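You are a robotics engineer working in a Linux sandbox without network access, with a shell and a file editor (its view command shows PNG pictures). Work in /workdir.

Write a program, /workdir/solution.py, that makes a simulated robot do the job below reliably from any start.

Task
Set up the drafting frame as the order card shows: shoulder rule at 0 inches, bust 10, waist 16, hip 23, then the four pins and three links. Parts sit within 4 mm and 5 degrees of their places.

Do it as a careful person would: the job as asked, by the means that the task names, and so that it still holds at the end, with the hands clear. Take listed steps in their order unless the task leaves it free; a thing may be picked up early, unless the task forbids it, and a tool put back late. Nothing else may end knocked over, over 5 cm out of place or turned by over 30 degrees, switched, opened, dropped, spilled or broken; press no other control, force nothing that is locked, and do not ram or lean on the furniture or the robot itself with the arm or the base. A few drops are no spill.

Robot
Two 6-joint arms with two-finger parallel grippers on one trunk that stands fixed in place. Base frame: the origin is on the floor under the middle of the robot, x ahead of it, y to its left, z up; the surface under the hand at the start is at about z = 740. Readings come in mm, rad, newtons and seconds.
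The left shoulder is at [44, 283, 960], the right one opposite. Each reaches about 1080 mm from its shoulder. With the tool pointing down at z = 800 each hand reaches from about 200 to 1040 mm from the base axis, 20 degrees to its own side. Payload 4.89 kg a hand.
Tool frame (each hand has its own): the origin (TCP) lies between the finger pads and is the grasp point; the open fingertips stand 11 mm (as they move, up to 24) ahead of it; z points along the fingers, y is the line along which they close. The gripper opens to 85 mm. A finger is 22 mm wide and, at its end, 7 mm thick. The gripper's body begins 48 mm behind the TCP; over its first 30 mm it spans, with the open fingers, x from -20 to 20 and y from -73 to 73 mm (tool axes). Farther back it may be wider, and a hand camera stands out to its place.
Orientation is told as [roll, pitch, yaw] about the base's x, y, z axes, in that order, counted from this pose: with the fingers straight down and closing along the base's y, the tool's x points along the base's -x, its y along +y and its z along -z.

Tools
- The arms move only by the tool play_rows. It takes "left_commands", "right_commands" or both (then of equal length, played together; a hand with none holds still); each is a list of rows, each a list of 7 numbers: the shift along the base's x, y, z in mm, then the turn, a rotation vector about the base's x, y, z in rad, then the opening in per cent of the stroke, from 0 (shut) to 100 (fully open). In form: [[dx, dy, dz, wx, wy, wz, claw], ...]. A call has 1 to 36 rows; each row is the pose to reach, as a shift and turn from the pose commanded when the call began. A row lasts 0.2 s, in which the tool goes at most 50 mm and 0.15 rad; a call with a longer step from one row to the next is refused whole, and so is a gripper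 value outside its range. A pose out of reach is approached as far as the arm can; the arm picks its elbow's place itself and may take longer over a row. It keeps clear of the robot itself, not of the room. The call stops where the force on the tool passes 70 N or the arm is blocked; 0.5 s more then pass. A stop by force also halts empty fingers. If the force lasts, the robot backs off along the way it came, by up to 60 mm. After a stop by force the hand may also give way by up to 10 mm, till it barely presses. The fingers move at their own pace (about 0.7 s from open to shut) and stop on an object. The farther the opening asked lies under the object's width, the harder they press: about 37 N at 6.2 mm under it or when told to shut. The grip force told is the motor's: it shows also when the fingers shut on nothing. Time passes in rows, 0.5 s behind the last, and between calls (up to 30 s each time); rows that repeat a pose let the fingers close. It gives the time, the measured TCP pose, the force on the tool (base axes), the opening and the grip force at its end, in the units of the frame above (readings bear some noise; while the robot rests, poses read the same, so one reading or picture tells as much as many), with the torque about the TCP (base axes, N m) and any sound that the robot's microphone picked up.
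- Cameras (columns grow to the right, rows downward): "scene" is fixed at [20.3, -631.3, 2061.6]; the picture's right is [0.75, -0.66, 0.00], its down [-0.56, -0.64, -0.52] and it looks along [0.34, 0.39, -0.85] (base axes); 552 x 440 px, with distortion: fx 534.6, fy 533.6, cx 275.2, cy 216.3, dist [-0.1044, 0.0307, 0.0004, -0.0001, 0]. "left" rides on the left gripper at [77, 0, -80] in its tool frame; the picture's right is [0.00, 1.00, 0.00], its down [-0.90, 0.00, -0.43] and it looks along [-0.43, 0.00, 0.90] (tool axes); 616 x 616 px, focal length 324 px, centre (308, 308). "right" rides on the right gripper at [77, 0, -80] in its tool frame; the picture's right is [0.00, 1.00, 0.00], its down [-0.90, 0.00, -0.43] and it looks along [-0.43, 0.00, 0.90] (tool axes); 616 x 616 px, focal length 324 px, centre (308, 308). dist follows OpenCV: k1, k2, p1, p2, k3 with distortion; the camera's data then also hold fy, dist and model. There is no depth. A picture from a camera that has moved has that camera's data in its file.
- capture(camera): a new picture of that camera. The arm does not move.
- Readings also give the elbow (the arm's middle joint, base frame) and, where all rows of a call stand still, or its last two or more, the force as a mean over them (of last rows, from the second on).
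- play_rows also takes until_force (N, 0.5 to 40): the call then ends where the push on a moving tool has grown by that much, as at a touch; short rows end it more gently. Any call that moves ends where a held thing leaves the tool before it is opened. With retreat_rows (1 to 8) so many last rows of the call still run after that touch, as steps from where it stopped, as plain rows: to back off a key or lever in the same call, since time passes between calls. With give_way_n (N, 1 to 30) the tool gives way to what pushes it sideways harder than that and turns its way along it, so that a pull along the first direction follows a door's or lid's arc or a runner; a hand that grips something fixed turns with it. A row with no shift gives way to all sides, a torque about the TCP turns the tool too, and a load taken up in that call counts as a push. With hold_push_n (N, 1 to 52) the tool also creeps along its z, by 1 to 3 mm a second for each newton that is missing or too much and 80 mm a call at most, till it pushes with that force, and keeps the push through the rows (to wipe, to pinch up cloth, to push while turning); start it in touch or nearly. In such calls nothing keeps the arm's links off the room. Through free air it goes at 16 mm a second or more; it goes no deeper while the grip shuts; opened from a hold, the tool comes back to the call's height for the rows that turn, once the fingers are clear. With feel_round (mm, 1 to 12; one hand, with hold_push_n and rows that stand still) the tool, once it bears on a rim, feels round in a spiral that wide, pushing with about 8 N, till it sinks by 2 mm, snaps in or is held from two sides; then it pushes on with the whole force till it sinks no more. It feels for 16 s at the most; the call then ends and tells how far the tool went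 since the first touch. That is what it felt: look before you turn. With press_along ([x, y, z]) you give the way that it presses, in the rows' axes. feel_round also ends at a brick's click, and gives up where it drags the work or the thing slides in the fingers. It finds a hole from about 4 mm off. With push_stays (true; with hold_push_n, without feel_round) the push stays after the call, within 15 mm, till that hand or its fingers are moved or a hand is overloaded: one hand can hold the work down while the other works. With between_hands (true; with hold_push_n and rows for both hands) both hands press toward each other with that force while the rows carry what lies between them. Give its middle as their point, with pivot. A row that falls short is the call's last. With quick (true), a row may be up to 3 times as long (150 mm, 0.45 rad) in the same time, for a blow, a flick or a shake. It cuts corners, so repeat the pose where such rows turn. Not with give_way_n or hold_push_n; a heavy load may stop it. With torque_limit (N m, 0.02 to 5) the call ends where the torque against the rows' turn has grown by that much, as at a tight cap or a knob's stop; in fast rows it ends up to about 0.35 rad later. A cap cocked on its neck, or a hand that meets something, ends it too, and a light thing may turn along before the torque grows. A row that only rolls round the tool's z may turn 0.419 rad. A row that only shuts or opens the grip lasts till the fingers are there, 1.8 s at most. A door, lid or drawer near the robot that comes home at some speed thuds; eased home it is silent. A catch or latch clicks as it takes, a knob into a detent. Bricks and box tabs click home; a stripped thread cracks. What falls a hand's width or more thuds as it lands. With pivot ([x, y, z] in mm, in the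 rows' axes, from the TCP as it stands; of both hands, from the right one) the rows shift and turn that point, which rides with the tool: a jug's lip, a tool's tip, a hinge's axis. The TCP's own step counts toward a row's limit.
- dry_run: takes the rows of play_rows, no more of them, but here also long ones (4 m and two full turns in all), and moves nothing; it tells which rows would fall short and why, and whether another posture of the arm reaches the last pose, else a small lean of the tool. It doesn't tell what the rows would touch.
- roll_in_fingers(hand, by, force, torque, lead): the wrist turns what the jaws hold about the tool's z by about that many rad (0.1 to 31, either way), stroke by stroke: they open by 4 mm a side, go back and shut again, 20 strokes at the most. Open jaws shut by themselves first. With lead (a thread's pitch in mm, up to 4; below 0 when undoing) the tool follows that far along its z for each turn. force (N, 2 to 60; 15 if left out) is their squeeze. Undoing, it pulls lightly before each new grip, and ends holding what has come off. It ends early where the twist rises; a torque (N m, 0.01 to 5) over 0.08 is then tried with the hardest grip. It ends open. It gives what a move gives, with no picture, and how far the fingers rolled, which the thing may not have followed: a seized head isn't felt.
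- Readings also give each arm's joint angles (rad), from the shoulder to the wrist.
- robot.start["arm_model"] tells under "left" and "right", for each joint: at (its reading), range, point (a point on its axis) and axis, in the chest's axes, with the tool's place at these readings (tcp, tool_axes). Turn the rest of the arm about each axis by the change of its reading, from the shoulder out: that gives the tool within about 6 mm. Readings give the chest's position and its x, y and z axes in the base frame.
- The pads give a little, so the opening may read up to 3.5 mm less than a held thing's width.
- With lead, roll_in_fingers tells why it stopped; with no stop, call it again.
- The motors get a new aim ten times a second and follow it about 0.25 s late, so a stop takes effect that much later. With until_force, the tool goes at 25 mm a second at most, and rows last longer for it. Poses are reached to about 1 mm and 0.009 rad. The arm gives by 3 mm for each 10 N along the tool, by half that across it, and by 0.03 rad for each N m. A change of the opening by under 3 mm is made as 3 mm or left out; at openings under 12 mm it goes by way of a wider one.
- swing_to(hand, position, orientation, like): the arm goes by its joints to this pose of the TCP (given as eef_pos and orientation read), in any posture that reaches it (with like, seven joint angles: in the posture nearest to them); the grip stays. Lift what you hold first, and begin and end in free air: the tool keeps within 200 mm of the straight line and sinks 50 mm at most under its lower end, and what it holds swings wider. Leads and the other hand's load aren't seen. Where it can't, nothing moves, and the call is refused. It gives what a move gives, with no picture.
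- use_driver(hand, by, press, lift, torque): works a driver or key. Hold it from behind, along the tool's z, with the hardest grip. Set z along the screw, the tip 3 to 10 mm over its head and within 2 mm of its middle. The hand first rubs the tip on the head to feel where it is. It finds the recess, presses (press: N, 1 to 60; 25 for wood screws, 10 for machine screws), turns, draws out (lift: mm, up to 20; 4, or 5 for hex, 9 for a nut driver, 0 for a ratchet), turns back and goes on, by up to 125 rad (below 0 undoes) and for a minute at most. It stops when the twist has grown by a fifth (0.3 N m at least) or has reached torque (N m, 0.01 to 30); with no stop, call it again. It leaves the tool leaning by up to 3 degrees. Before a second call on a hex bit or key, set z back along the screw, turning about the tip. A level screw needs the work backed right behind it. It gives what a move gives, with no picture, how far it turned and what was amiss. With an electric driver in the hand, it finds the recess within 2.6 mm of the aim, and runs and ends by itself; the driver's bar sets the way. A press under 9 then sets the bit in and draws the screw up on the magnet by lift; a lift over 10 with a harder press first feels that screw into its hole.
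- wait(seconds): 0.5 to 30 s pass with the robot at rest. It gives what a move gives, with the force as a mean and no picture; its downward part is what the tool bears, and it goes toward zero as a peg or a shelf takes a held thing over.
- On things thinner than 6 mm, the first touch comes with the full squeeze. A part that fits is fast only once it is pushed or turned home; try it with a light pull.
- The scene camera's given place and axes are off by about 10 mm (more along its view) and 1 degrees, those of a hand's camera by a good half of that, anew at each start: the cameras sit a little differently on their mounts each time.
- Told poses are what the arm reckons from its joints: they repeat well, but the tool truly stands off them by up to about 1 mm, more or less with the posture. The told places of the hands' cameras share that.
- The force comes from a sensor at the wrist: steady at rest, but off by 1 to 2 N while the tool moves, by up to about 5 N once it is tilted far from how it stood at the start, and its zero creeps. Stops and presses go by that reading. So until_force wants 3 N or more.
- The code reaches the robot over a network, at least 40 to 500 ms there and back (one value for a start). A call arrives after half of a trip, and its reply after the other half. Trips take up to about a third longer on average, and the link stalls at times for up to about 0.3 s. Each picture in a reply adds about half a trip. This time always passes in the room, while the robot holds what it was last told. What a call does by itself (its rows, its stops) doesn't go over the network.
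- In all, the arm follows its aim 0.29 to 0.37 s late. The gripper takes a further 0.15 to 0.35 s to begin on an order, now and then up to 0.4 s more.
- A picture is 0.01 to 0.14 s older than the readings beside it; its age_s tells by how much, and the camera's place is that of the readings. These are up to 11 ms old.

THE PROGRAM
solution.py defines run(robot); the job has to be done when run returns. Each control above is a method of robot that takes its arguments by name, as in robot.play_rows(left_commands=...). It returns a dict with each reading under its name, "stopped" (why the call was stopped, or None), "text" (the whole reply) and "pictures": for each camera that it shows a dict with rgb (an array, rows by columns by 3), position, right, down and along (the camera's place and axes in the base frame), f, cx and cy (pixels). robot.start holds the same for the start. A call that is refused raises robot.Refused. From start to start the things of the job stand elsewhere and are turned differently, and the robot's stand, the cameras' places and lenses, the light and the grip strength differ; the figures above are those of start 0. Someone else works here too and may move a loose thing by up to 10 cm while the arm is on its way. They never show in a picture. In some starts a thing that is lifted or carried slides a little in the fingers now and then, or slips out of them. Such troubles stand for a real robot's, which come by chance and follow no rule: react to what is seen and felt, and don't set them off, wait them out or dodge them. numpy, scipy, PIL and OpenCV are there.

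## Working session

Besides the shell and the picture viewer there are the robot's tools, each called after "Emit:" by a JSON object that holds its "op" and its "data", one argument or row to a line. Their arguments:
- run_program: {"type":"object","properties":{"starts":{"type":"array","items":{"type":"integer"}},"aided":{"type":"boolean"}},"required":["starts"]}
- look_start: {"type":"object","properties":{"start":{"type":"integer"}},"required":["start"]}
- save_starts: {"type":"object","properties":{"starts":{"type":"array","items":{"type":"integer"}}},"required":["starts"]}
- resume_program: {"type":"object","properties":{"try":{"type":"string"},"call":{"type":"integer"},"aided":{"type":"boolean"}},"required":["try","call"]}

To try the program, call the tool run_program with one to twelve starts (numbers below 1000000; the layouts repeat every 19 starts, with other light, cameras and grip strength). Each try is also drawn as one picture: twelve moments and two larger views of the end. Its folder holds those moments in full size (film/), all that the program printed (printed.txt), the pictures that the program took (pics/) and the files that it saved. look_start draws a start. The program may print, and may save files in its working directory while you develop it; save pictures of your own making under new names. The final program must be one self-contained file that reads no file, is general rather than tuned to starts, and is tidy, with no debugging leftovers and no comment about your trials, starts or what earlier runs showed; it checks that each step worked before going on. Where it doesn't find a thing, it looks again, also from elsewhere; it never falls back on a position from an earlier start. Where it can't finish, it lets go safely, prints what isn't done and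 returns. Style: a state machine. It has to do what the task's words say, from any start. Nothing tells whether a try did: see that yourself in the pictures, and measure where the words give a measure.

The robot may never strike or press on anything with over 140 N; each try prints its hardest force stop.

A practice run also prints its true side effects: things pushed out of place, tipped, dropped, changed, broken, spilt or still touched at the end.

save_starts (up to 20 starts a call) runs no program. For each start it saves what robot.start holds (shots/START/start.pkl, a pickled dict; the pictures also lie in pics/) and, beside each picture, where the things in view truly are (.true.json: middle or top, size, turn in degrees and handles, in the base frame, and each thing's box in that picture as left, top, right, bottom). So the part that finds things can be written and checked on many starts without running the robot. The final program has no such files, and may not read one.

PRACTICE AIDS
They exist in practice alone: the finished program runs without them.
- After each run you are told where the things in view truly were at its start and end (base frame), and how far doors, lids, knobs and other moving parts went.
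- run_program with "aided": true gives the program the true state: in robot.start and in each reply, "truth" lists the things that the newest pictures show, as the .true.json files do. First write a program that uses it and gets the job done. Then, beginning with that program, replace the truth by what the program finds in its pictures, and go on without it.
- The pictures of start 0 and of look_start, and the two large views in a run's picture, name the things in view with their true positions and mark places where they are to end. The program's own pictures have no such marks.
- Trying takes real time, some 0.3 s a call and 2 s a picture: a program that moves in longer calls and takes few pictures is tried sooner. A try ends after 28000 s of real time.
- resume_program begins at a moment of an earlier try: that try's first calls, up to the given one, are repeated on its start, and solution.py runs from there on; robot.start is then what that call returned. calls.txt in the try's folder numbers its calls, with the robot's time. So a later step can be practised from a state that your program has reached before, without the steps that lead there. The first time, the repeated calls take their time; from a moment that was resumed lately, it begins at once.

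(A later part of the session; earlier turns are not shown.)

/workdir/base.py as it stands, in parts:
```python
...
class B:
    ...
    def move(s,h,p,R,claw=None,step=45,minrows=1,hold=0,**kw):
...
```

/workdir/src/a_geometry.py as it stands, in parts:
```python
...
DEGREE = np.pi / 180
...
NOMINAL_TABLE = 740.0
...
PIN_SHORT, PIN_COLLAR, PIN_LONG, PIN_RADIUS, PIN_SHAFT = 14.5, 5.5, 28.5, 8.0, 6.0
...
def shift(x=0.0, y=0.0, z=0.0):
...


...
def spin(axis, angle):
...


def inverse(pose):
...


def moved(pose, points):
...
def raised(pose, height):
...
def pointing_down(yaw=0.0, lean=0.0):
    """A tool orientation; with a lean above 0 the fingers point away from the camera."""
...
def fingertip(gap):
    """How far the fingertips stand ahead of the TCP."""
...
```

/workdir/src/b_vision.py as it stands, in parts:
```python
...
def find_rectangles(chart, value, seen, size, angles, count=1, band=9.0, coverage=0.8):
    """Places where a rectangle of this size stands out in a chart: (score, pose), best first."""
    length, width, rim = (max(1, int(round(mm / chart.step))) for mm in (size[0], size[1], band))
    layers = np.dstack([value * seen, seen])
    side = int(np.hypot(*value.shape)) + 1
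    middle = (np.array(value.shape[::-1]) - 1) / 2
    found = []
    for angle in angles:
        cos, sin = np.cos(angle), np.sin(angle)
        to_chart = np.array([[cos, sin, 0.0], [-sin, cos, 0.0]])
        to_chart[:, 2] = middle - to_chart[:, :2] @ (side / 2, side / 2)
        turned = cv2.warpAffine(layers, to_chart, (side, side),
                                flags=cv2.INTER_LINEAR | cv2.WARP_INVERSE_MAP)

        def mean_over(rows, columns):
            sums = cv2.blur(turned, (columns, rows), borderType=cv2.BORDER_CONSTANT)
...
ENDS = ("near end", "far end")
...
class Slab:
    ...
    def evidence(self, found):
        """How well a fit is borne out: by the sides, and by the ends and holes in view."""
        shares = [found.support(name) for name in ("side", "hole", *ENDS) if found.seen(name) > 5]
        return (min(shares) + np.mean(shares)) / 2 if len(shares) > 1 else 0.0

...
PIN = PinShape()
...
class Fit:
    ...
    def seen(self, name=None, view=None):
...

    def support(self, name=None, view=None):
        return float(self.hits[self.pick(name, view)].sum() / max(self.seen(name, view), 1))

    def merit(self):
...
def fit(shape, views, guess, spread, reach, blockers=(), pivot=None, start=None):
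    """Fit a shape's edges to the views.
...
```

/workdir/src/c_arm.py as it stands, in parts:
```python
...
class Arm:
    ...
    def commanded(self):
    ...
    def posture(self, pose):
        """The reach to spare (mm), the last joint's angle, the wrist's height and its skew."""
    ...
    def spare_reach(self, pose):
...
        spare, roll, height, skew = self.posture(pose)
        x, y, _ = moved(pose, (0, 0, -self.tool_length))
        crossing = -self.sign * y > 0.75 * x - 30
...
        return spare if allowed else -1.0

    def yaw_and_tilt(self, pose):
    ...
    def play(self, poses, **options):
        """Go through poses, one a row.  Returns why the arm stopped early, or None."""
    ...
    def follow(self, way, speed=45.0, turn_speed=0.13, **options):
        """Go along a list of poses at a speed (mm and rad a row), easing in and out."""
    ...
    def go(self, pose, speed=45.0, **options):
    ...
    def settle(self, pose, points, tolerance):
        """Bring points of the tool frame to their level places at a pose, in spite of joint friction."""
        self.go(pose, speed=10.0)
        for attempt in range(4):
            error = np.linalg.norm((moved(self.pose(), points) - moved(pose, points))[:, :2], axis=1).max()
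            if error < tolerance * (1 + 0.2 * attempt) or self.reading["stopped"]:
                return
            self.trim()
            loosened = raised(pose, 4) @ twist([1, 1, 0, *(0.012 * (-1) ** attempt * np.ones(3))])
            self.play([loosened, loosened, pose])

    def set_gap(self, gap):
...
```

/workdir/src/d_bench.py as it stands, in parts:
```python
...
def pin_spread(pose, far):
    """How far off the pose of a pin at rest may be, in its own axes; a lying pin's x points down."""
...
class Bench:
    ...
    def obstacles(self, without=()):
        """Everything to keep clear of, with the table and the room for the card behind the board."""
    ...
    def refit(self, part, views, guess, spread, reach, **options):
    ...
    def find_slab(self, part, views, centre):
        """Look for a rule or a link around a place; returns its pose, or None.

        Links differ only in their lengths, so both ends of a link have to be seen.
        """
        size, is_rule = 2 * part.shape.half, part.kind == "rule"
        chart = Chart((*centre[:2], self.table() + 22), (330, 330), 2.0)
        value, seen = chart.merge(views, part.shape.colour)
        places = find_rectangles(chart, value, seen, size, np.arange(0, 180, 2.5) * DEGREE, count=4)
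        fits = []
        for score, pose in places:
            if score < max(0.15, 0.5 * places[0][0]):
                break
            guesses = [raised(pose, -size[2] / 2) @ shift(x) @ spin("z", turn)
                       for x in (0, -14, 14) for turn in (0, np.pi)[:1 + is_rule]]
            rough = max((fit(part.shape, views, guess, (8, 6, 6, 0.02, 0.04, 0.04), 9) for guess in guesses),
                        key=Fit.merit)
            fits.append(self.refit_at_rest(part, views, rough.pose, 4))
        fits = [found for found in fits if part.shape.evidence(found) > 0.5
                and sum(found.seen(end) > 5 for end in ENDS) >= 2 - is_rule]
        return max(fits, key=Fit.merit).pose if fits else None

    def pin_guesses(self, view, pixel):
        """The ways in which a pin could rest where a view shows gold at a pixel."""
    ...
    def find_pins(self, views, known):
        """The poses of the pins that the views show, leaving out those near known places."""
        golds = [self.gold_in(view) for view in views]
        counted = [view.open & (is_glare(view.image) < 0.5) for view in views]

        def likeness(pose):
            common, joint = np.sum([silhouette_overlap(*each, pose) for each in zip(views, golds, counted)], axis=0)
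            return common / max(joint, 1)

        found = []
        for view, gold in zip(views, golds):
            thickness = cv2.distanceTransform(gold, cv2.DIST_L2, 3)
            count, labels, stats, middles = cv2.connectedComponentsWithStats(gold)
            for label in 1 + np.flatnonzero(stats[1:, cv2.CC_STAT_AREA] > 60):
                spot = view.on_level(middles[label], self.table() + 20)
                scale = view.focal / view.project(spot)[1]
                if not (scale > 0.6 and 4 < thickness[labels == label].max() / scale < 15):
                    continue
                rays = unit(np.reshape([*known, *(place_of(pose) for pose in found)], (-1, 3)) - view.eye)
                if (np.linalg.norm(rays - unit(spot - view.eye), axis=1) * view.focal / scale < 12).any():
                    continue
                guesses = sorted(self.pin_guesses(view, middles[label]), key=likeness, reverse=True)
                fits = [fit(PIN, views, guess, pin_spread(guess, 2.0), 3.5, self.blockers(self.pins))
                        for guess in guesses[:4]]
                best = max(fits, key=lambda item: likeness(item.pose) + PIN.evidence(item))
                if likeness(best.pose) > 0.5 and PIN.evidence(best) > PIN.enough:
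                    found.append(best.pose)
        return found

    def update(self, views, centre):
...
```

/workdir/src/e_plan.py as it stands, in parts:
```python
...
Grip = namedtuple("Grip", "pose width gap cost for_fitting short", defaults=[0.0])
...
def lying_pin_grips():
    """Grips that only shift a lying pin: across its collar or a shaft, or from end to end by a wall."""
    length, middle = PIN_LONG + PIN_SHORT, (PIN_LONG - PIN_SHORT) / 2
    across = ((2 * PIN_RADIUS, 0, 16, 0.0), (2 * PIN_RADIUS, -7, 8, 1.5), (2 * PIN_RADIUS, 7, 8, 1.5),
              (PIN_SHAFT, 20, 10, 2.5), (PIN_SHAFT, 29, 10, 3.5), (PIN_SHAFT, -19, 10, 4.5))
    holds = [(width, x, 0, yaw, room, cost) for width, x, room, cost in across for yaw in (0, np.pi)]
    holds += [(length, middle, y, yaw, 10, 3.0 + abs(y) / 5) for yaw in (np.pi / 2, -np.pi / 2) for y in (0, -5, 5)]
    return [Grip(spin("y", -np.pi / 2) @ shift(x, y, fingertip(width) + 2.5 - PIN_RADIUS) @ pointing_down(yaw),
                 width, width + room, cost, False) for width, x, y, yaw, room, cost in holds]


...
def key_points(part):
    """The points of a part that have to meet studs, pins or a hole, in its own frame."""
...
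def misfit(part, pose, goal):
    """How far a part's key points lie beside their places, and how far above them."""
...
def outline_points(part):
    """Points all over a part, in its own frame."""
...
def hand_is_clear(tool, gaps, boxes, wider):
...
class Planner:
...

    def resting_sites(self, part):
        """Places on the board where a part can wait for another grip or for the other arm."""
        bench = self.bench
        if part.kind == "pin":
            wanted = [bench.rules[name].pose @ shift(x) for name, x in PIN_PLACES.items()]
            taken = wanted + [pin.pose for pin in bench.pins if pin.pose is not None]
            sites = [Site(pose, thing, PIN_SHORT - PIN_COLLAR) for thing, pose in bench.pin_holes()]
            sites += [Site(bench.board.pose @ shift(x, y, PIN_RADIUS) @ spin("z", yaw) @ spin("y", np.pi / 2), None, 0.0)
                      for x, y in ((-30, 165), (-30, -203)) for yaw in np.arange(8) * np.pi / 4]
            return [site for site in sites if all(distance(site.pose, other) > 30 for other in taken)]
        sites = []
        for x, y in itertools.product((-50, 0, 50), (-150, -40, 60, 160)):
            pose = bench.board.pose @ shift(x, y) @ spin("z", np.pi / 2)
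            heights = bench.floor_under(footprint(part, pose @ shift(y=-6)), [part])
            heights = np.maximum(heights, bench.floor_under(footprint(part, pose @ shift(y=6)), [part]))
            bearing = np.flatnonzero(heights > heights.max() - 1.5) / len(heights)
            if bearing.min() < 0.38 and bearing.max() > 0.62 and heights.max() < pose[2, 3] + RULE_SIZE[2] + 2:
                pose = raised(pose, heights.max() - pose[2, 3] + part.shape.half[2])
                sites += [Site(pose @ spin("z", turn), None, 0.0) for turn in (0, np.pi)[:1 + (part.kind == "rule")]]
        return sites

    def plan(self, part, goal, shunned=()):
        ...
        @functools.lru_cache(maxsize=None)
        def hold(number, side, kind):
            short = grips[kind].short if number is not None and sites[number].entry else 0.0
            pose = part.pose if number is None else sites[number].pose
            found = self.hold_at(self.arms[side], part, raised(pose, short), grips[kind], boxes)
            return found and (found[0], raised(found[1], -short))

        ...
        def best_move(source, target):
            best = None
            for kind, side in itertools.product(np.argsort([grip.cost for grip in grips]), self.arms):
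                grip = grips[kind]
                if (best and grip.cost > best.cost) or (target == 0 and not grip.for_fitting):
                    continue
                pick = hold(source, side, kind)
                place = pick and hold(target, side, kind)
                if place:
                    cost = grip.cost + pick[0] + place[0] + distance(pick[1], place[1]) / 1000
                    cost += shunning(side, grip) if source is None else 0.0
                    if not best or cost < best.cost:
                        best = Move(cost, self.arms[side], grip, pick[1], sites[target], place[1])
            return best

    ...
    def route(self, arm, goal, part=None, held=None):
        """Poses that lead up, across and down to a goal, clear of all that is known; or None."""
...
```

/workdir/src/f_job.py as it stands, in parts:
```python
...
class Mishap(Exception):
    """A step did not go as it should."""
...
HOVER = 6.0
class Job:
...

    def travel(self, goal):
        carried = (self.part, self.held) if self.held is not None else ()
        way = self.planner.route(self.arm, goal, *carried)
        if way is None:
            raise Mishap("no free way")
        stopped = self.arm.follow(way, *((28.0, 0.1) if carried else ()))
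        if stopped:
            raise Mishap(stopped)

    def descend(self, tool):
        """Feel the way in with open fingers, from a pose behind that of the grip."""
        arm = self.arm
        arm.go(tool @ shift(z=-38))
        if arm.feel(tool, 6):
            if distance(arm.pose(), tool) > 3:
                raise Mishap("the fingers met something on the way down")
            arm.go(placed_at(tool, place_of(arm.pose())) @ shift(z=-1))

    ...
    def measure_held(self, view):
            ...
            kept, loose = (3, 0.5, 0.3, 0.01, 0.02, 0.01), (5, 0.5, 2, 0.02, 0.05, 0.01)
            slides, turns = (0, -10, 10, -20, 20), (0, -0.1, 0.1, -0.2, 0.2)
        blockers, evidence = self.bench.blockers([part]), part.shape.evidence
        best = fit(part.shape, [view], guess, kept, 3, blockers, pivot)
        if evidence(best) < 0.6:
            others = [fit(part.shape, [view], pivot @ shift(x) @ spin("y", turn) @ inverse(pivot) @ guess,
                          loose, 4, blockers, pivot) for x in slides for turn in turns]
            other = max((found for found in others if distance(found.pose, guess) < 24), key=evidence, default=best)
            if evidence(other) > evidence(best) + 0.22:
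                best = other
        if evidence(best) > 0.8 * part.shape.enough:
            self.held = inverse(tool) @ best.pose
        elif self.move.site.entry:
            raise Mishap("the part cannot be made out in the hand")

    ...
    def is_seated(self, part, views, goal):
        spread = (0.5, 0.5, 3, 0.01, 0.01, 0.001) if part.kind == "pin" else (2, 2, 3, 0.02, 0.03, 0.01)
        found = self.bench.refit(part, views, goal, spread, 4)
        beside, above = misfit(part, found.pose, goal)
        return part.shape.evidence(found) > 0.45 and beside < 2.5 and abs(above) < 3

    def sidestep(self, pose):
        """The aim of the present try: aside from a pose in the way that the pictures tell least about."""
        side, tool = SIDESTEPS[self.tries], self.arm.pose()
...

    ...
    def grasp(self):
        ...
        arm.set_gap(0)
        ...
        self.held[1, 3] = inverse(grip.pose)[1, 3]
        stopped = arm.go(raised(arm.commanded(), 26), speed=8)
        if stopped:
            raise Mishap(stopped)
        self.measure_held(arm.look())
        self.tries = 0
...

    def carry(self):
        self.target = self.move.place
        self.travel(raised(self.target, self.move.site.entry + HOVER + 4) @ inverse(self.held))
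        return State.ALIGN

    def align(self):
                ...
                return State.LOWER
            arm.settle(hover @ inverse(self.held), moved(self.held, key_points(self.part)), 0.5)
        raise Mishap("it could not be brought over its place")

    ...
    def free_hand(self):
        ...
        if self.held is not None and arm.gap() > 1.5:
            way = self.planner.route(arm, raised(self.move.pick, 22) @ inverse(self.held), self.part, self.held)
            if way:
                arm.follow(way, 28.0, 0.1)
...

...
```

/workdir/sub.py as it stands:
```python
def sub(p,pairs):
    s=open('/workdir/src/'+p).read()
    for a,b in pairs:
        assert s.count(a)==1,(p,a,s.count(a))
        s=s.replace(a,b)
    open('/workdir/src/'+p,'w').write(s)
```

View /workdir/runs/009_start3/film.png

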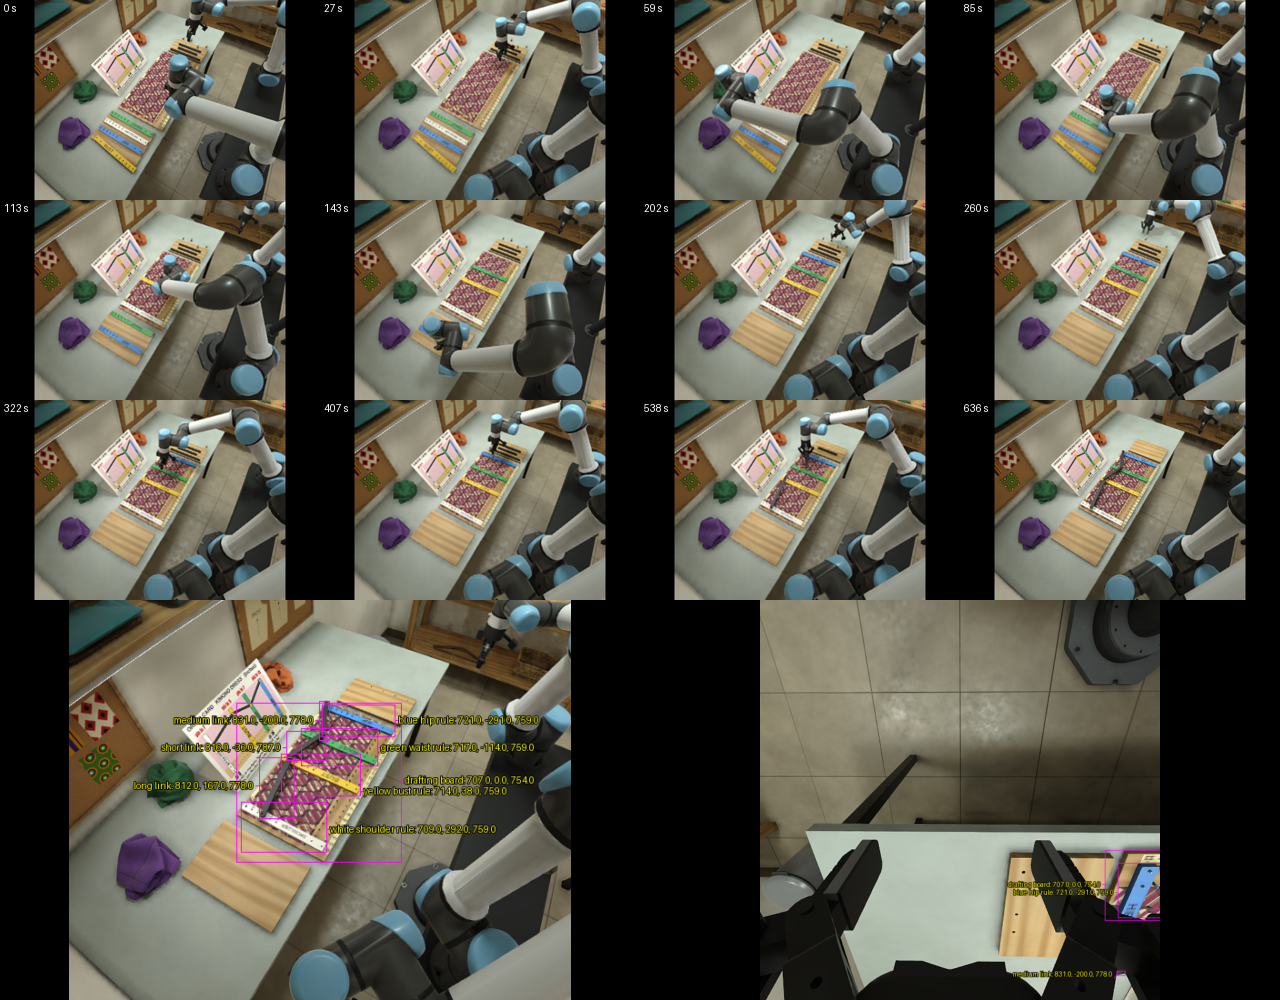

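```bash
cd /workdir && sed -n 385,470p runs/009_start2/printed.txt | sed 's/  */ /g' | cut -c1-215; echo; sed -n 250,290p runs/009_start10/printed.txt | sed 's/  */ /g' | cut -c1-215
```

```text
VERIFY waist pin t=339
 [view 74 left]
 site [ 0.1 -0.2 0. ] r[0. 0. 0.] hole:49/1.00 side:79/0.94
 refit pin [698.2 -52.2 767.8] r[ -0. -0.1 -27.5] collar:50/0.94 inner:34/0.97 shaft:12/1.00 tip:6/1.00 TRUE [698.0, -52.0, 776.0] turn -124.0 tilt 0
 misfit [ 0.52 -1.12] [ 0.3 0.4 -1.1] r[-0. -0.1 0. ]
 refit waist rule [623. -55.8 758.4] r[-0. 0. 2.6] hole:49/1.00 side:79/0.94 TRUE [623.0, -55.0, 759.0] turn -87.0 tilt 0
 skew waist 0.8
CHOOSE t=339
PLAN hip pin t=339
 plan 3.9s pin cost 11.1 right grip [20.1 0. 13. ] r[180. -60. 180.] gap 32 pick [ 655.4 -218.9 771.2] r[ 0. -90. -51.5] place [ 705.9 -229.4 768.9] r[ 0. 0. -42.4] entry 9.0
APPROACH hip pin t=319
 [view 75 right]
 refit pin [ 655.1 -217.9 771.8] r[-14.5 90. 116. ] collar:47/0.55 inner:34/0.59 shaft:12/1.00 tip:7/0.14 TRUE [652.0, -215.0, 769.0] turn -7.0 tilt 130
GRASP hip pin t=352
 play n=1 -> None t=354 tcp [ 634.7 -193.8 824.8] err [ 0.4 -0.2 -0. ] [-1. -1. -3.] F [0. 0.7 1.6] gap 32.0
 play n=11 {'until_force': 6} -> None t=357 tcp [ 646.5 -208.5 791.9] err [-0.1 -0.5 -0. ] [-1. -1. -3.] F [0.6 0.2 1.3] gap 32.0
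 play n=2 -> None t=358 tcp [ 646.5 -208.5 791.9] err [-0.1 -0.5 -0. ] [-1. -1. -3.] F [0.1 0.1 1.4] gap 16.1
 play n=5 -> None t=360 tcp [ 646.6 -208. 817. ] err [-0. 0. -0.9] [-1. -1. -3.] F [-0.3 1.3 0.4] gap 16.1
 [view 76 right]
 held [ 0.8 -0. -0. ] r[ 0.2 -0. -0. ] | world [ 655. -218. 797.8] r[179.4 -89.9 131.1] | collar:22/0.45 inner:39/0.72 shaft:12/0.75 tip:5/0.40 16/0.79 TRUE [652.0, -215.0, 794.0] turn -6.0 tilt 129
CARRY hip pin t=360
ALIGN hip pin t=365
 [view 77 right]
 held [ 1.1 -0.4 -1.6] r[ 0.3 -35.9 0. ] | world [ 705.3 -228.8 787.1] r[ -0.2 -35.9 -42.3] | collar:23/0.65 inner:39/0.62 shaft:12/0.83 tip:5/0.00 16/0.84 TRUE [703.0, -227.0, 793.0] turn 101.0 tilt 39
 site [-1. 0. 0.4] r[0. 0. 0.] hole:42/0.86 near end:14/0.93 side:70/0.96
 misfit [9.12 4.68] [0.6 0. 1.9] r[ -0.2 -35.9 0.3]
 play n=6 -> None t=367 tcp [ 719.1 -244.2 790.7] err [-3.6 0.1 4.8] [-134. -137. -8.] F [-1.4 1.7 -0.4] gap 16.1
 play n=3 -> None t=368 tcp [ 718.7 -243.5 790.6] err [-4. 0.8 4.7] [-130. -132. -7.] F [-1.2 1.6 -0.5] gap 16.1
 play n=3 -> None t=369 tcp [ 717.8 -243.5 791.7] err [-4.9 0.8 5.8] [-117. -131. -6.] F [-1.4 1.8 -0.4] gap 16.1
 play n=3 -> fell short t=370 tcp [ 716.5 -242.8 792.4] err [-6.2 1.5 6.5] [-113. -125. -8.] F [-1.2 1.4 -0.9] gap 16.1
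 play n=3 -> fell short t=370 tcp [ 716.2 -243.7 792.5] err [-6.5 0.6 6.6] [-106. -116. -16.] F [-1.7 2. -0.5] gap 16.1
 [view 78 right]
 held [ 1.1 -0.4 -1.6] r[ 0.5 -35.9 0. ] | world [ 698.9 -227.7 787.9] r[ 0.3 -9. -43.5] | collar:14/0.50 inner:30/1.00 shaft:40/0.88 tip:19/0.68 1/0.76 TRUE [699.0, -228.0, 795.0] turn 106.0 tilt 12
 site [-1.1 -0.3 0.6] r[0. 0. 0.] hole:44/0.86 near end:14/0.93 side:58/0.95
 misfit [4.01 2.79] [-4.7 -3.2 2.6] r[ 0.3 -9. -0.9]
 play n=1 -> fell short t=371 tcp [ 715.8 -242.9 792.5] err [-6.7 1.5 6.5] [-100. -112. -16.] F [-1.2 1.7 -0.1] gap 16.1
 play n=3 -> fell short t=372 tcp [ 715. -243.8 792.2] err [-7.5 0.6 6.2] [ -99. -112. -15.] F [-1.5 1.3 -0.4] gap 16.1
 play n=3 -> fell short t=373 tcp [ 714.7 -243.9 792. ] err [-7.8 0.5 6. ] [ -95. -106. -17.] F [-1.7 1.7 -0.3] gap 16.1
 play n=3 -> fell short t=374 tcp [ 713.9 -243.9 792. ] err [-8.6 0.5 6. ] [ -90. -100. -19.] F [-1.6 1.7 -0.1] gap 16.1
 play n=3 -> fell short t=375 tcp [ 713.1 -243.1 791.7] err [-9.4 1.3 5.7] [-85. -94. -19.] F [-1.3 2. -0.5] gap 16.1
 [view 79 right]
 held [ 1.1 -0.2 -1.6] r[ 0.5 -36. 0. ] | world [ 695.9 -227.1 788.1] r[ 0.1 -7.3 -43.7] | collar:13/0.38 inner:29/1.00 shaft:40/0.85 tip:19/0.74 1/0.74 TRUE [696.0, -227.0, 795.0] turn 106.0 tilt 11
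 site [-0.9 -0.3 0.6] r[0. 0. 0.] hole:38/0.82 near end:14/0.86 side:55/0.98
 misfit [7.49 2.86] [-7.6 -4.8 2.7] r[ 0.1 -7.3 -1.1]
 play n=2 -> fell short t=376 tcp [ 712.9 -244.2 791.5] err [-9.7 0.5 5.5] [-86. -95. -17.] F [-1.2 1.3 -0.3] gap 16.1
 play n=3 -> fell short t=377 tcp [ 713.3 -244. 791.9] err [-9.3 0.7 5.9] [-82. -91. -25.] F [-2.2 1.7 1.5] gap 16.1
 play n=3 -> fell short t=378 tcp [ 712.5 -244.1 792.3] err [-10.1 0.6 6.3] [-78. -89. -24.] F [-1. 2.4 2.3] gap 16.1
 play n=3 -> fell short t=378 tcp [ 711.9 -244.3 792.6] err [-10.7 0.4 6.6] [-77. -89. -24.] F [0.4 1. 2.7] gap 16.1
 play n=3 -> fell short t=380 tcp [ 711.7 -243.3 792.8] err [-10.9 1.4 6.8] [-75. -87. -23.] F [-3.4 0.2 4.9] gap 16.1
 [view 80 right]
 held [ 1.1 -0.3 -1.6] r[ 0.6 -36. 0. ] | world [ 694.3 -226.8 789.5] r[ 0.3 -6.6 -43.9] | collar:13/0.62 inner:30/1.00 shaft:40/0.90 tip:19/0.68 1/0.80 TRUE [695.0, -227.0, 797.0] turn 105.0 tilt 10
 site [-1.1 -0.7 0.8] r[0. 0. 0.] hole:38/0.84 near end:14/0.86 side:55/0.96
 misfit [8.85 4.07] [-8.8 -5.3 4. ] r[ 0.3 -6.6 -1.3]
 play n=2 -> fell short t=380 tcp [ 711.5 -243.4 793. ] err [-10.7 1.5 6.8] [-69. -87. -24.] F [0. 2.2 7. ] gap 16.1
 play n=3 -> fell short t=381 tcp [ 710.7 -244.2 793.3] err [-11.5 0.7 7.1] [-67. -86. -25.] F [1.3 3.1 5.6] gap 16.1
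 play n=3 -> fell short t=382 tcp [ 710.9 -244.1 793.7] err [-11.3 0.8 7.5] [-68. -80. -28.] F [-2.6 2.2 7.1] gap 16.1
 play n=3 -> fell short t=383 tcp [ 711.6 -243.5 793.8] err [-10.6 1.4 7.6] [-69. -78. -31.] F [-5.2 2.5 9.3] gap 16.1
 play n=3 -> fell short t=384 tcp [ 710.5 -244.4 793.7] err [-11.7 0.5 7.5] [-64. -82. -25.] F [2.2 1. 8.7] gap 16.1
 [view 81 right]
 held [ 1.2 -0.3 -1.6] r[ 0.8 -36. 0. ] | world [ 693.3 -228.1 790.5] r[ 0.8 -6. -44. ] | collar:14/0.71 inner:30/0.97 shaft:40/0.90 tip:19/0.68 1/0.82 TRUE [694.0, -229.0, 798.0] turn 105.0 tilt 9
 site [-1.1 -0.2 0.6] r[0. 0. 0.] hole:35/0.80 near end:14/0.86 side:53/0.98
 misfit [10.22 5.26] [-8.7 -7.4 5.2] r[ 0.8 -6. -1.4]
 play n=2 -> fell short t=385 tcp [ 710.5 -244.4 793.8] err [-12. 0.1 7.7] [-62. -85. -24.] F [2.3 1.5 8.8] gap 16.1
 play n=3 -> fell short t=386 tcp [ 710.6 -243.9 793.9] err [-11.9 0.6 7.8] [-67. -81. -25.] F [-1.2 2. 11.3] gap 16.1
 play n=3 -> fell short t=387 tcp [ 710.5 -244.3 794.1] err [-12. 0.2 8. ] [-61. -84. -28.] F [ 1.7 2.7 10.4] gap 16.1
 play n=3 -> fell short t=388 tcp [ 709.3 -244.2 794.5] err [-13.2 0.3 8.4] [-60. -81. -27.] F [-1.4 1.1 11.2] gap 16.1
 play n=3 -> fell short t=389 tcp [ 710.7 -242.4 798.1] err [-11.8 2.1 12. ] [-59. -79. -30.] F [-6.8 0.6 14.8] gap 16.1
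hip pin: it could not be brought over its place
RECOVER hip pin t=389
 play n=18 -> stopped in row 1 (right hand): the force on the tool passed its limit at 70 N (the readings are from after the stop); the commanded pose is now the measured one t=390 tcp [ 710. -242.7 795.2] err [ 55.
 play n=26 {'until_force': 5} -> stopped in row 1 (right hand): the force on the tool changed by as much as was asked; the commanded pose now lies on the row's line, as far along as the tool got t=390 tcp [ 711. -24
FIND hip pin t=395
 [view 82 right]
 [view 83 right]
 update 0.2s
 board [610.8 59.3 754.2] r[0. 0. 2.5] TRUE [611.0, 59.0, 754.0] turn -87.0 tilt 0
 rule tray [618.9 533.3 746.4] r[0. 0. 0.] TRUE [618.0, 533.0, 746.0] turn -90.0 tilt 0
 link tray [ 604.3 -397.8 748.1] r[0. 0. 1.2] TRUE [602.0, -399.0, 748.0] turn -88.0 tilt 0
 long link [ 599.9 -319.8 761.1] r[ 0. -0. 1.4] TRUE [601.0, -321.0, 760.0] turn 1.0 tilt 0
 medium link [ 604.6 -419.7 760.6] r[0. 0. 1.2] TRUE [603.0, -421.0, 760.0] turn 1.0 tilt 0
 short link [ 601.1 -369.9 760.8] r[ 0. -0. 1.4] TRUE [602.0, -371.0, 760.0] turn 1.0 tilt 0
 pin [745.5 -86.7 762.1] r[ 3.4 90. 152.3] [-0.86 0.52 0. ] TRUE [740.0, -83.0, 762.0] turn -121.0 tilt 90
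PLAN hip pin t=400
 plan 6.0s pin cost 21.0 right grip [-18.3 0. -19. ] r[180. -90. 0.] gap 16 pick [745.5 -86.7 762.1] r[ 0. 90. 148.9] place [ 589.6 -144.8 762.2] r[177.5 90. 0. ] entry 0.0
APPROACH hip pin t=400
 [view 84 right]

APPROACH bust pin t=265
 [view 53 right]
 refit pin [ 739.9 -517.7 761.1] r[-0. -0. -2.6] collar:47/0.96 inner:33/1.00 shaft:10/1.00 tip:5/1.00 TRUE [739.0, -518.0, 768.0] turn 87.0 tilt 0
GRASP bust pin t=271
 play n=1 -> None t=273 tcp [ 740.5 -517. 821.7] err [ 0.7 0.6 -0.7] [ 1. 10. 3.] F [-0.1 0.4 1.5] gap 32.5
 play n=11 {'until_force': 6} -> None t=276 tcp [ 740.4 -517. 783.9] err [ 0.5 0.6 -0.5] [0. 8. 3.] F [-0.6 0.2 1.4] gap 32.5
 play n=2 -> None t=278 tcp [ 740.3 -516.9 784.2] err [ 0.4 0.7 -0.2] [0. 8. 3.] F [-0.6 0.3 1.8] gap 16.1
 play n=5 -> None t=280 tcp [ 741. -517.5 810.1] err [ 1.1 0.1 -0.3] [0. 8. 3.] F [-0.2 -0.1 0.3] gap 16.1
 [view 54 right]
 held [0.1 0.3 0.5] r[-0.1 -0.4 -0.2] | world [ 740.8 -517.3 787.2] r[ -0.2 -0. -17.6] | collar:22/0.86 inner:39/0.95 shaft:22/1.00 tip:13/1.00 1/0.95 TRUE [740.0, -517.0, 794.0] turn 87.0 tilt 1
CARRY bust pin t=280
ALIGN bust pin t=287
 [view 55 right]
 held [0. 0.1 0.5] r[ 0.1 -0.4 -0.2] | world [802.5 55.8 788.7] r[ 0.2 0.3 30. ] | collar:21/0.95 inner:39/1.00 shaft:22/1.00 tip:13/1.00 1/0.99 TRUE [803.0, 55.0, 796.0] turn 127.0 tilt 0
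 site [-0.1 -0.3 -0.1] r[0. 0. 0.] hole:70/1.00 side:46/1.00
 misfit [0.83 3.72] [0.4 0.7 3.7] r[ 0.2 0.3 -0.1]
 play n=1 -> stopped in row 1 (right hand): the held thing left the tool; the commanded pose is now the measured one t=289 tcp [803.3 55. 807.6] err [ 0.7 0.1 -0.2] [-0. 6. -3.] F [-0.3 -0.4 0.5] gap 6.0
 [view 56 right]
 held EXC [0. 0.1 0.5] r[ 0.1 -0.4 -0.2] | world [802.7 55.3 784.8] r[ 0.2 0.3 29.9] | [] [] TRUE [802.0, 55.0, 777.0] turn 129.0 tilt 0
bust pin: the part is not between the fingers
RECOVER bust pin t=289
 play n=26 {'until_force': 5} -> stopped in row 4 (right hand): the force on the tool changed by as much as was asked; the commanded pose now lies on the row's line, as far along as the tool got t=297 tcp [ 740.2 -5
FIND bust pin t=302
 [view 57 right]
 [view 58 right]
 update 0.5s
 board [669.6 17.2 754.6] r[0. 0. 0.1] TRUE [670.0, 17.0, 754.0] turn -90.0 tilt 0
 rule tray [666.7 483.2 746.1] r[ 0. 0. -0.2] TRUE [668.0, 483.0, 746.0] turn -90.0 tilt 0
 link tray [ 682.9 -446.5 748.5] r[ 0. 0. -2.5] TRUE [683.0, -447.0, 748.0] turn -93.0 tilt 0
 long link [ 686.3 -368.6 760.3] r[ 0. 0. 177.4] TRUE [687.0, -369.0, 760.0] turn -3.0 tilt 0
 medium link [ 681.9 -468.8 760.1] r[ 0. -0. 177.4] TRUE [682.0, -469.0, 760.0] turn -3.0 tilt 0
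 short link [ 684. -418.9 760.5] r[ 0. 0. 177.4] TRUE [684.0, -419.0, 760.0] turn -3.0 tilt 0
 pin [ 470.4 -495.9 748.5] r[ 2.9 90. 176.7] [-0.99 0.11 0. ] TRUE [463.0, -495.0, 748.0] turn 84.0 tilt 90
 pin [ 621.9 -588.1 748.5] r[ -2.6 90. -91.5] [ 0.02 -1. 0. ] TRUE [621.0, -595.0, 748.0] turn -179.0 tilt 90
 pin [ 739.6 -517. 761.6] r[ 0. 0. -2.5] [ 0. -0. 1.] TRUE [739.0, -517.0, 768.0] turn 82.0 tilt 0
PLAN bust pin t=307
 plan 0.1s pin cost 1.3 right grip [ 0. 0. 19.8] r[180. 0. 180.] gap 32 pick [ 739.6 -517. 761.6] r[ 0. 0. -17.5] place [802.5 55.3 770.1] r[ 0. 0. 30.1] entry 9.0
APPROACH bust pin t=307
 [view 59 right]
 refit pin [ 739.9 -516.8 761.3] r[ 0. -0. -2.5] collar:48/0.96 inner:34/1.00 shaft:10/1.00 tip:5/0.80 TRUE [739.0, -517.0, 768.0] turn 82.0 tilt 0
GRASP bust pin t=310
```

```bash
cd /workdir && python3 - <<'EOF'
from sub import sub
sub('c_arm.py',[
('''        """The reach to spare at a pose; below 0 where a joint, the table or the other arm forbids it."""
        spare, roll, height, skew = self.posture(pose)
        x, y, _ = moved(pose, (0, 0, -self.tool_length))
        crossing = -self.sign * y > 0.75 * x - 30
        allowed = abs(roll) < 2.9 and height > NOMINAL_TABLE + 125 and skew < 0.93 and not crossing
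        return spare if allowed else -1.0
''','''        """The least margin at a pose (about mm): to the reach, the wrist's stops, the table and the other arm."""
        spare, roll, height, skew = self.posture(pose)
        x, y, _ = moved(pose, (0, 0, -self.tool_length))
        return min(spare, 300 * (2.92 - abs(roll)), 600 * (0.94 - skew),
                   height - NOMINAL_TABLE - 119, 0.75 * x + self.sign * y - 24)
'''),
('''        """Bring points of the tool frame to their level places at a pose, in spite of joint friction."""
        self.go(pose, speed=10.0)
        for attempt in range(4):
            error = np.linalg.norm((moved(self.pose(), points) - moved(pose, points))[:, :2], axis=1).max()
            if error < tolerance * (1 + 0.2 * attempt) or self.reading["stopped"]:
                return
''','''        """Bring points of the tool frame to their level places at a pose, in spite of joint friction.

        Returns why the arm stopped early, or None.
        """
        stopped = self.go(pose, speed=10.0)
        for attempt in range(4):
            error = np.linalg.norm((moved(self.pose(), points) - moved(pose, points))[:, :2], axis=1).max()
            if stopped or error < tolerance * (1 + 0.2 * attempt):
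                break
'''),
('''            self.play([loosened, loosened, pose])
''','''            stopped = self.play([loosened, loosened, pose])
        return stopped
'''),
])
sub('b_vision.py',[
("if found.seen(name) > 5]\n        return (min","if found.shows(name)]\n        return (min"),
('''    def support(self, name=None, view=None):''','''    def shows(self, name):
        return self.seen(name) > 11

    def support(self, name=None, view=None):'''),
])
sub('d_bench.py',[
("sum(found.seen(end) > 5 for end in ENDS)","sum(found.shows(end) for end in ENDS)"),
('''                guesses = sorted(self.pin_guesses(view, middles[label]), key=likeness, reverse=True)
                fits = [fit(PIN, views, guess, pin_spread(guess, 2.0), 3.5, self.blockers(self.pins))
                        for guess in guesses[:4]]
                best = max(fits, key=lambda item: likeness(item.pose) + PIN.evidence(item))
''','''                guesses = sorted(self.pin_guesses(view, middles[label]), key=likeness, reverse=True)
                fits = [fit(PIN, views, guess, pin_spread(guess, 2.0), 3.5, blockers) for guess in guesses[:4]]
                best = max(fits, key=merit)
                if merit(best) < 1.5 and len(views) > 1:
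                    aslant = max((fit(PIN, views, level.pose @ spin("y", tilt), (3, 3, 3, 0.2, 0.2, 0.001), 5, blockers)
                                  for level in fits for tilt in (-0.7, -0.35, 0, 0.35, 0.7)), key=merit)
                    best = aslant if merit(aslant) > merit(best) + 0.12 else best
'''),
('''        found = []
        for view, gold in zip(views, golds):''','''        def merit(item):
            return likeness(item.pose) + PIN.evidence(item)

        found, blockers = [], self.blockers(self.pins)
        for view, gold in zip(views, golds):'''),
('''        """The poses of the pins that the views show, leaving out those near known places."""
''','''        """The poses of the pins that the views show, leaving out those near known places.

        A pin stands or lies level, unless it fits much better aslant, as when it leans on an edge.
        """
'''),
])
sub('e_plan.py',[
('''    holds = [(width, x, 0, yaw, room, cost) for width, x, room, cost in across for yaw in (0, np.pi)]
    holds += [(length, middle, y, yaw, 10, 3.0 + abs(y) / 5) for yaw in (np.pi / 2, -np.pi / 2) for y in (0, -5, 5)]
    return [Grip(spin("y", -np.pi / 2) @ shift(x, y, fingertip(width) + 2.5 - PIN_RADIUS) @ pointing_down(yaw),
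                 width, width + room, cost, False) for width, x, y, yaw, room, cost in holds]
''','''    holds = [(width, shift(x), room, cost) for width, x, room, cost in across]
    holds += [(2 * PIN_RADIUS, spin("y", lean * DEGREE), 12, 1.0 + abs(lean) / 20) for lean in (-40, -20, 20, 40)]
    holds += [(length, shift(middle, y) @ spin("z", np.pi / 2), 10, 3.0 + abs(y) / 5) for y in (0, -5, 5)]
    grips = []
    for (width, frame, room, cost), yaw in itertools.product(holds, (0, np.pi)):
        tool = frame @ shift(z=fingertip(width) + 2.5 - PIN_RADIUS) @ pointing_down(yaw)
        grips.append(Grip(spin("y", -np.pi / 2) @ tool, width, width + room, cost, False, 9 * abs(frame[0, 2])))
    return grips
'''),
('''    """Grips that only shift a lying pin: across its collar or a shaft, or from end to end by a wall."""
''','''    """Grips that only shift a lying or leaning pin: across its collar or a shaft, or from end to end."""
'''),
('''        def hold(number, side, kind):
            short = grips[kind].short if number is not None and sites[number].entry else 0.0
            pose = part.pose if number is None else sites[number].pose
''','''        def hold(number, side, kind, short):
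            pose = part.pose if number is None else sites[number].pose
'''),
('''                pick = hold(source, side, kind)
                place = pick and hold(target, side, kind)
''','''                pick = hold(source, side, kind, 0.0)
                place = pick and hold(target, side, kind, grip.short)
'''),
('''    def resting_sites(self, part):''','''    def can_put(self, arm, part, tool, width):
        """Whether a tool pose is safe, allowing for fingertips that touch down just before the part."""
        return (arm.spare_reach(tool) > -15
                and hand_is_clear(raised(tool, 6), (width,), self.bench.obstacles([part]), -1.0))

    def resting_sites(self, part):'''),
])
sub('f_job.py',[
("evidence(best) + 0.22","evidence(best) + (0.15 if part.kind == \"pin\" else 0.22)"),
('''        spread = (0.5, 0.5, 3, 0.01, 0.01, 0.001) if part.kind == "pin" else (2, 2, 3, 0.02, 0.03, 0.01)
        found = self.bench.refit(part, views, goal, spread, 4)
        beside, above = misfit(part, found.pose, goal)
        return part.shape.evidence(found) > 0.45 and beside < 2.5 and abs(above) < 3
''','''        """Whether a part fits the views on its seat, and no better above it."""
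        evidence, aside = part.shape.evidence, 0.5 if part.kind == "pin" else 2.0
        down, free = (self.bench.refit(part, views, goal, (aside, aside, rise, rise / 150, rise / 100, 0.01), 4)
                      for rise in (0.1, 3.0))
        found = free if evidence(free) > evidence(down) + 0.06 else down
        beside, above = misfit(part, found.pose, goal)
        return evidence(found) > 0.45 and beside < 2.5 and abs(above) < 3.3
'''),
('''    def travel(self, goal):''','''    def check(self, stopped):
        if stopped:
            raise Mishap(stopped)

    def travel(self, goal):'''),
('''        stopped = self.arm.follow(way, *((28.0, 0.1) if carried else ()))
        if stopped:
            raise Mishap(stopped)
''','''        self.check(self.arm.follow(way, *((28.0, 0.1) if carried else ())))
'''),
('''        arm.go(tool @ shift(z=-38))
''','''        self.check(arm.go(tool @ shift(z=-38)))
'''),
('''        stopped = arm.go(raised(arm.commanded(), 26), speed=8)
        if stopped:
            raise Mishap(stopped)
''','''        self.check(arm.go(raised(arm.commanded(), 26), speed=8))
'''),
('''        self.target = self.move.place
        self.travel(raised(self.target, self.move.site.entry + HOVER + 4) @ inverse(self.held))
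''','''        self.target = self.move.place
        self.travel(raised(self.tool_at_target(), self.move.site.entry + HOVER + 4))
'''),
('''            arm.settle(hover @ inverse(self.held), moved(self.held, key_points(self.part)), 0.5)
''','''            self.check(arm.settle(raised(self.tool_at_target(), site.entry + HOVER),
                                  moved(self.held, key_points(self.part)), 0.5))
'''),
('''    def sidestep(self, pose):''','''    def tool_at_target(self):
        """The tool's pose that puts the part on its target, as it now sits in the fingers."""
        tool, grip = self.target @ inverse(self.held), self.move.grip
        if not self.planner.can_put(self.arm, self.part, raised(tool, grip.short), grip.width):
            raise Mishap("it sits too much askew in the fingers")
        return tool

    def sidestep(self, pose):'''),
('''            way = self.planner.route(arm, raised(self.move.pick, 22) @ inverse(self.held), self.part, self.held)
''','''            tool = self.move.pick @ self.move.grip.pose
            sunk = (moved(self.move.pick, outline_points(self.part))[:, 2].min()
                    - moved(tool @ self.held, outline_points(self.part))[:, 2].min())
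            way = self.planner.route(arm, raised(tool, 24 + max(sunk, 0)), self.part, self.held)
'''),
])
EOF
python3 build.py dev.py; grep -n "update" -B3 -A12 runs/009_start2/printed.txt | grep -E "view|pin \[" | sed 's/  */ /g' | cut -c1-170 | head -30
```

```text
28- [view 18 left]
29- [view 19 left]
40- [view 20 left]
176- [view 41 right]
177- [view 42 right]
185- pin [ 416.7 -460.9 748.2] r[ 6.2 90. -175.6] [-1. 0.03 0. ] TRUE [410.0, -461.0, 748.0] turn -91.0 tilt 90
186- pin [ 553.3 -509.2 754.2] r[-0. -0. 0.] [-0. 0. 1.] TRUE [554.0, -510.0, 761.0] turn -4.0 tilt 0
187- pin [ 623.2 -511. 754.3] r[-0. 0. -0.] [0. 0. 1.] TRUE [624.0, -511.0, 761.0] turn -105.0 tilt 0
188- pin [ 665.5 -464.3 761.3] r[0. 0. 1.2] [ 0. -0. 1.] TRUE [666.0, -465.0, 768.0] turn 91.0 tilt 0
208- [view 45 right]
209- [view 46 right]
217- pin [ 416.7 -460.9 748.2] r[ 6.2 90. -175.6] [-1. 0.03 0. ] TRUE [410.0, -461.0, 748.0] turn -91.0 tilt 90
218- pin [ 553.3 -509.2 754.2] r[-0. -0. 0.] [-0. 0. 1.] TRUE [554.0, -510.0, 761.0] turn -4.0 tilt 0
219- pin [ 623.2 -511. 754.3] r[-0. 0. -0.] [0. 0. 1.] TRUE [624.0, -511.0, 761.0] turn -105.0 tilt 0
220- pin [ 653.2 -215.4 772.1] r[ -2.9 90. 119.9] [-0.54 0.84 0. ] TRUE [652.0, -215.0, 769.0] turn -7.0 tilt 130
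457- [view 82 right]
458- [view 83 right]
466- pin [745.5 -86.7 762.1] r[ 3.4 90. 152.3] [-0.86 0.52 0. ] TRUE [740.0, -83.0, 762.0] turn -121.0 tilt 90
470- [view 84 right]
471- refit pin [745.5 -86.4 762. ] r[ 1.3 90. 149.8] collar:42/0.86 inner:28/0.96 shaft:38/0.84 tip:19/0.58 TRUE [740.0, -83.0, 762.0] turn -121.0 tilt 90
```

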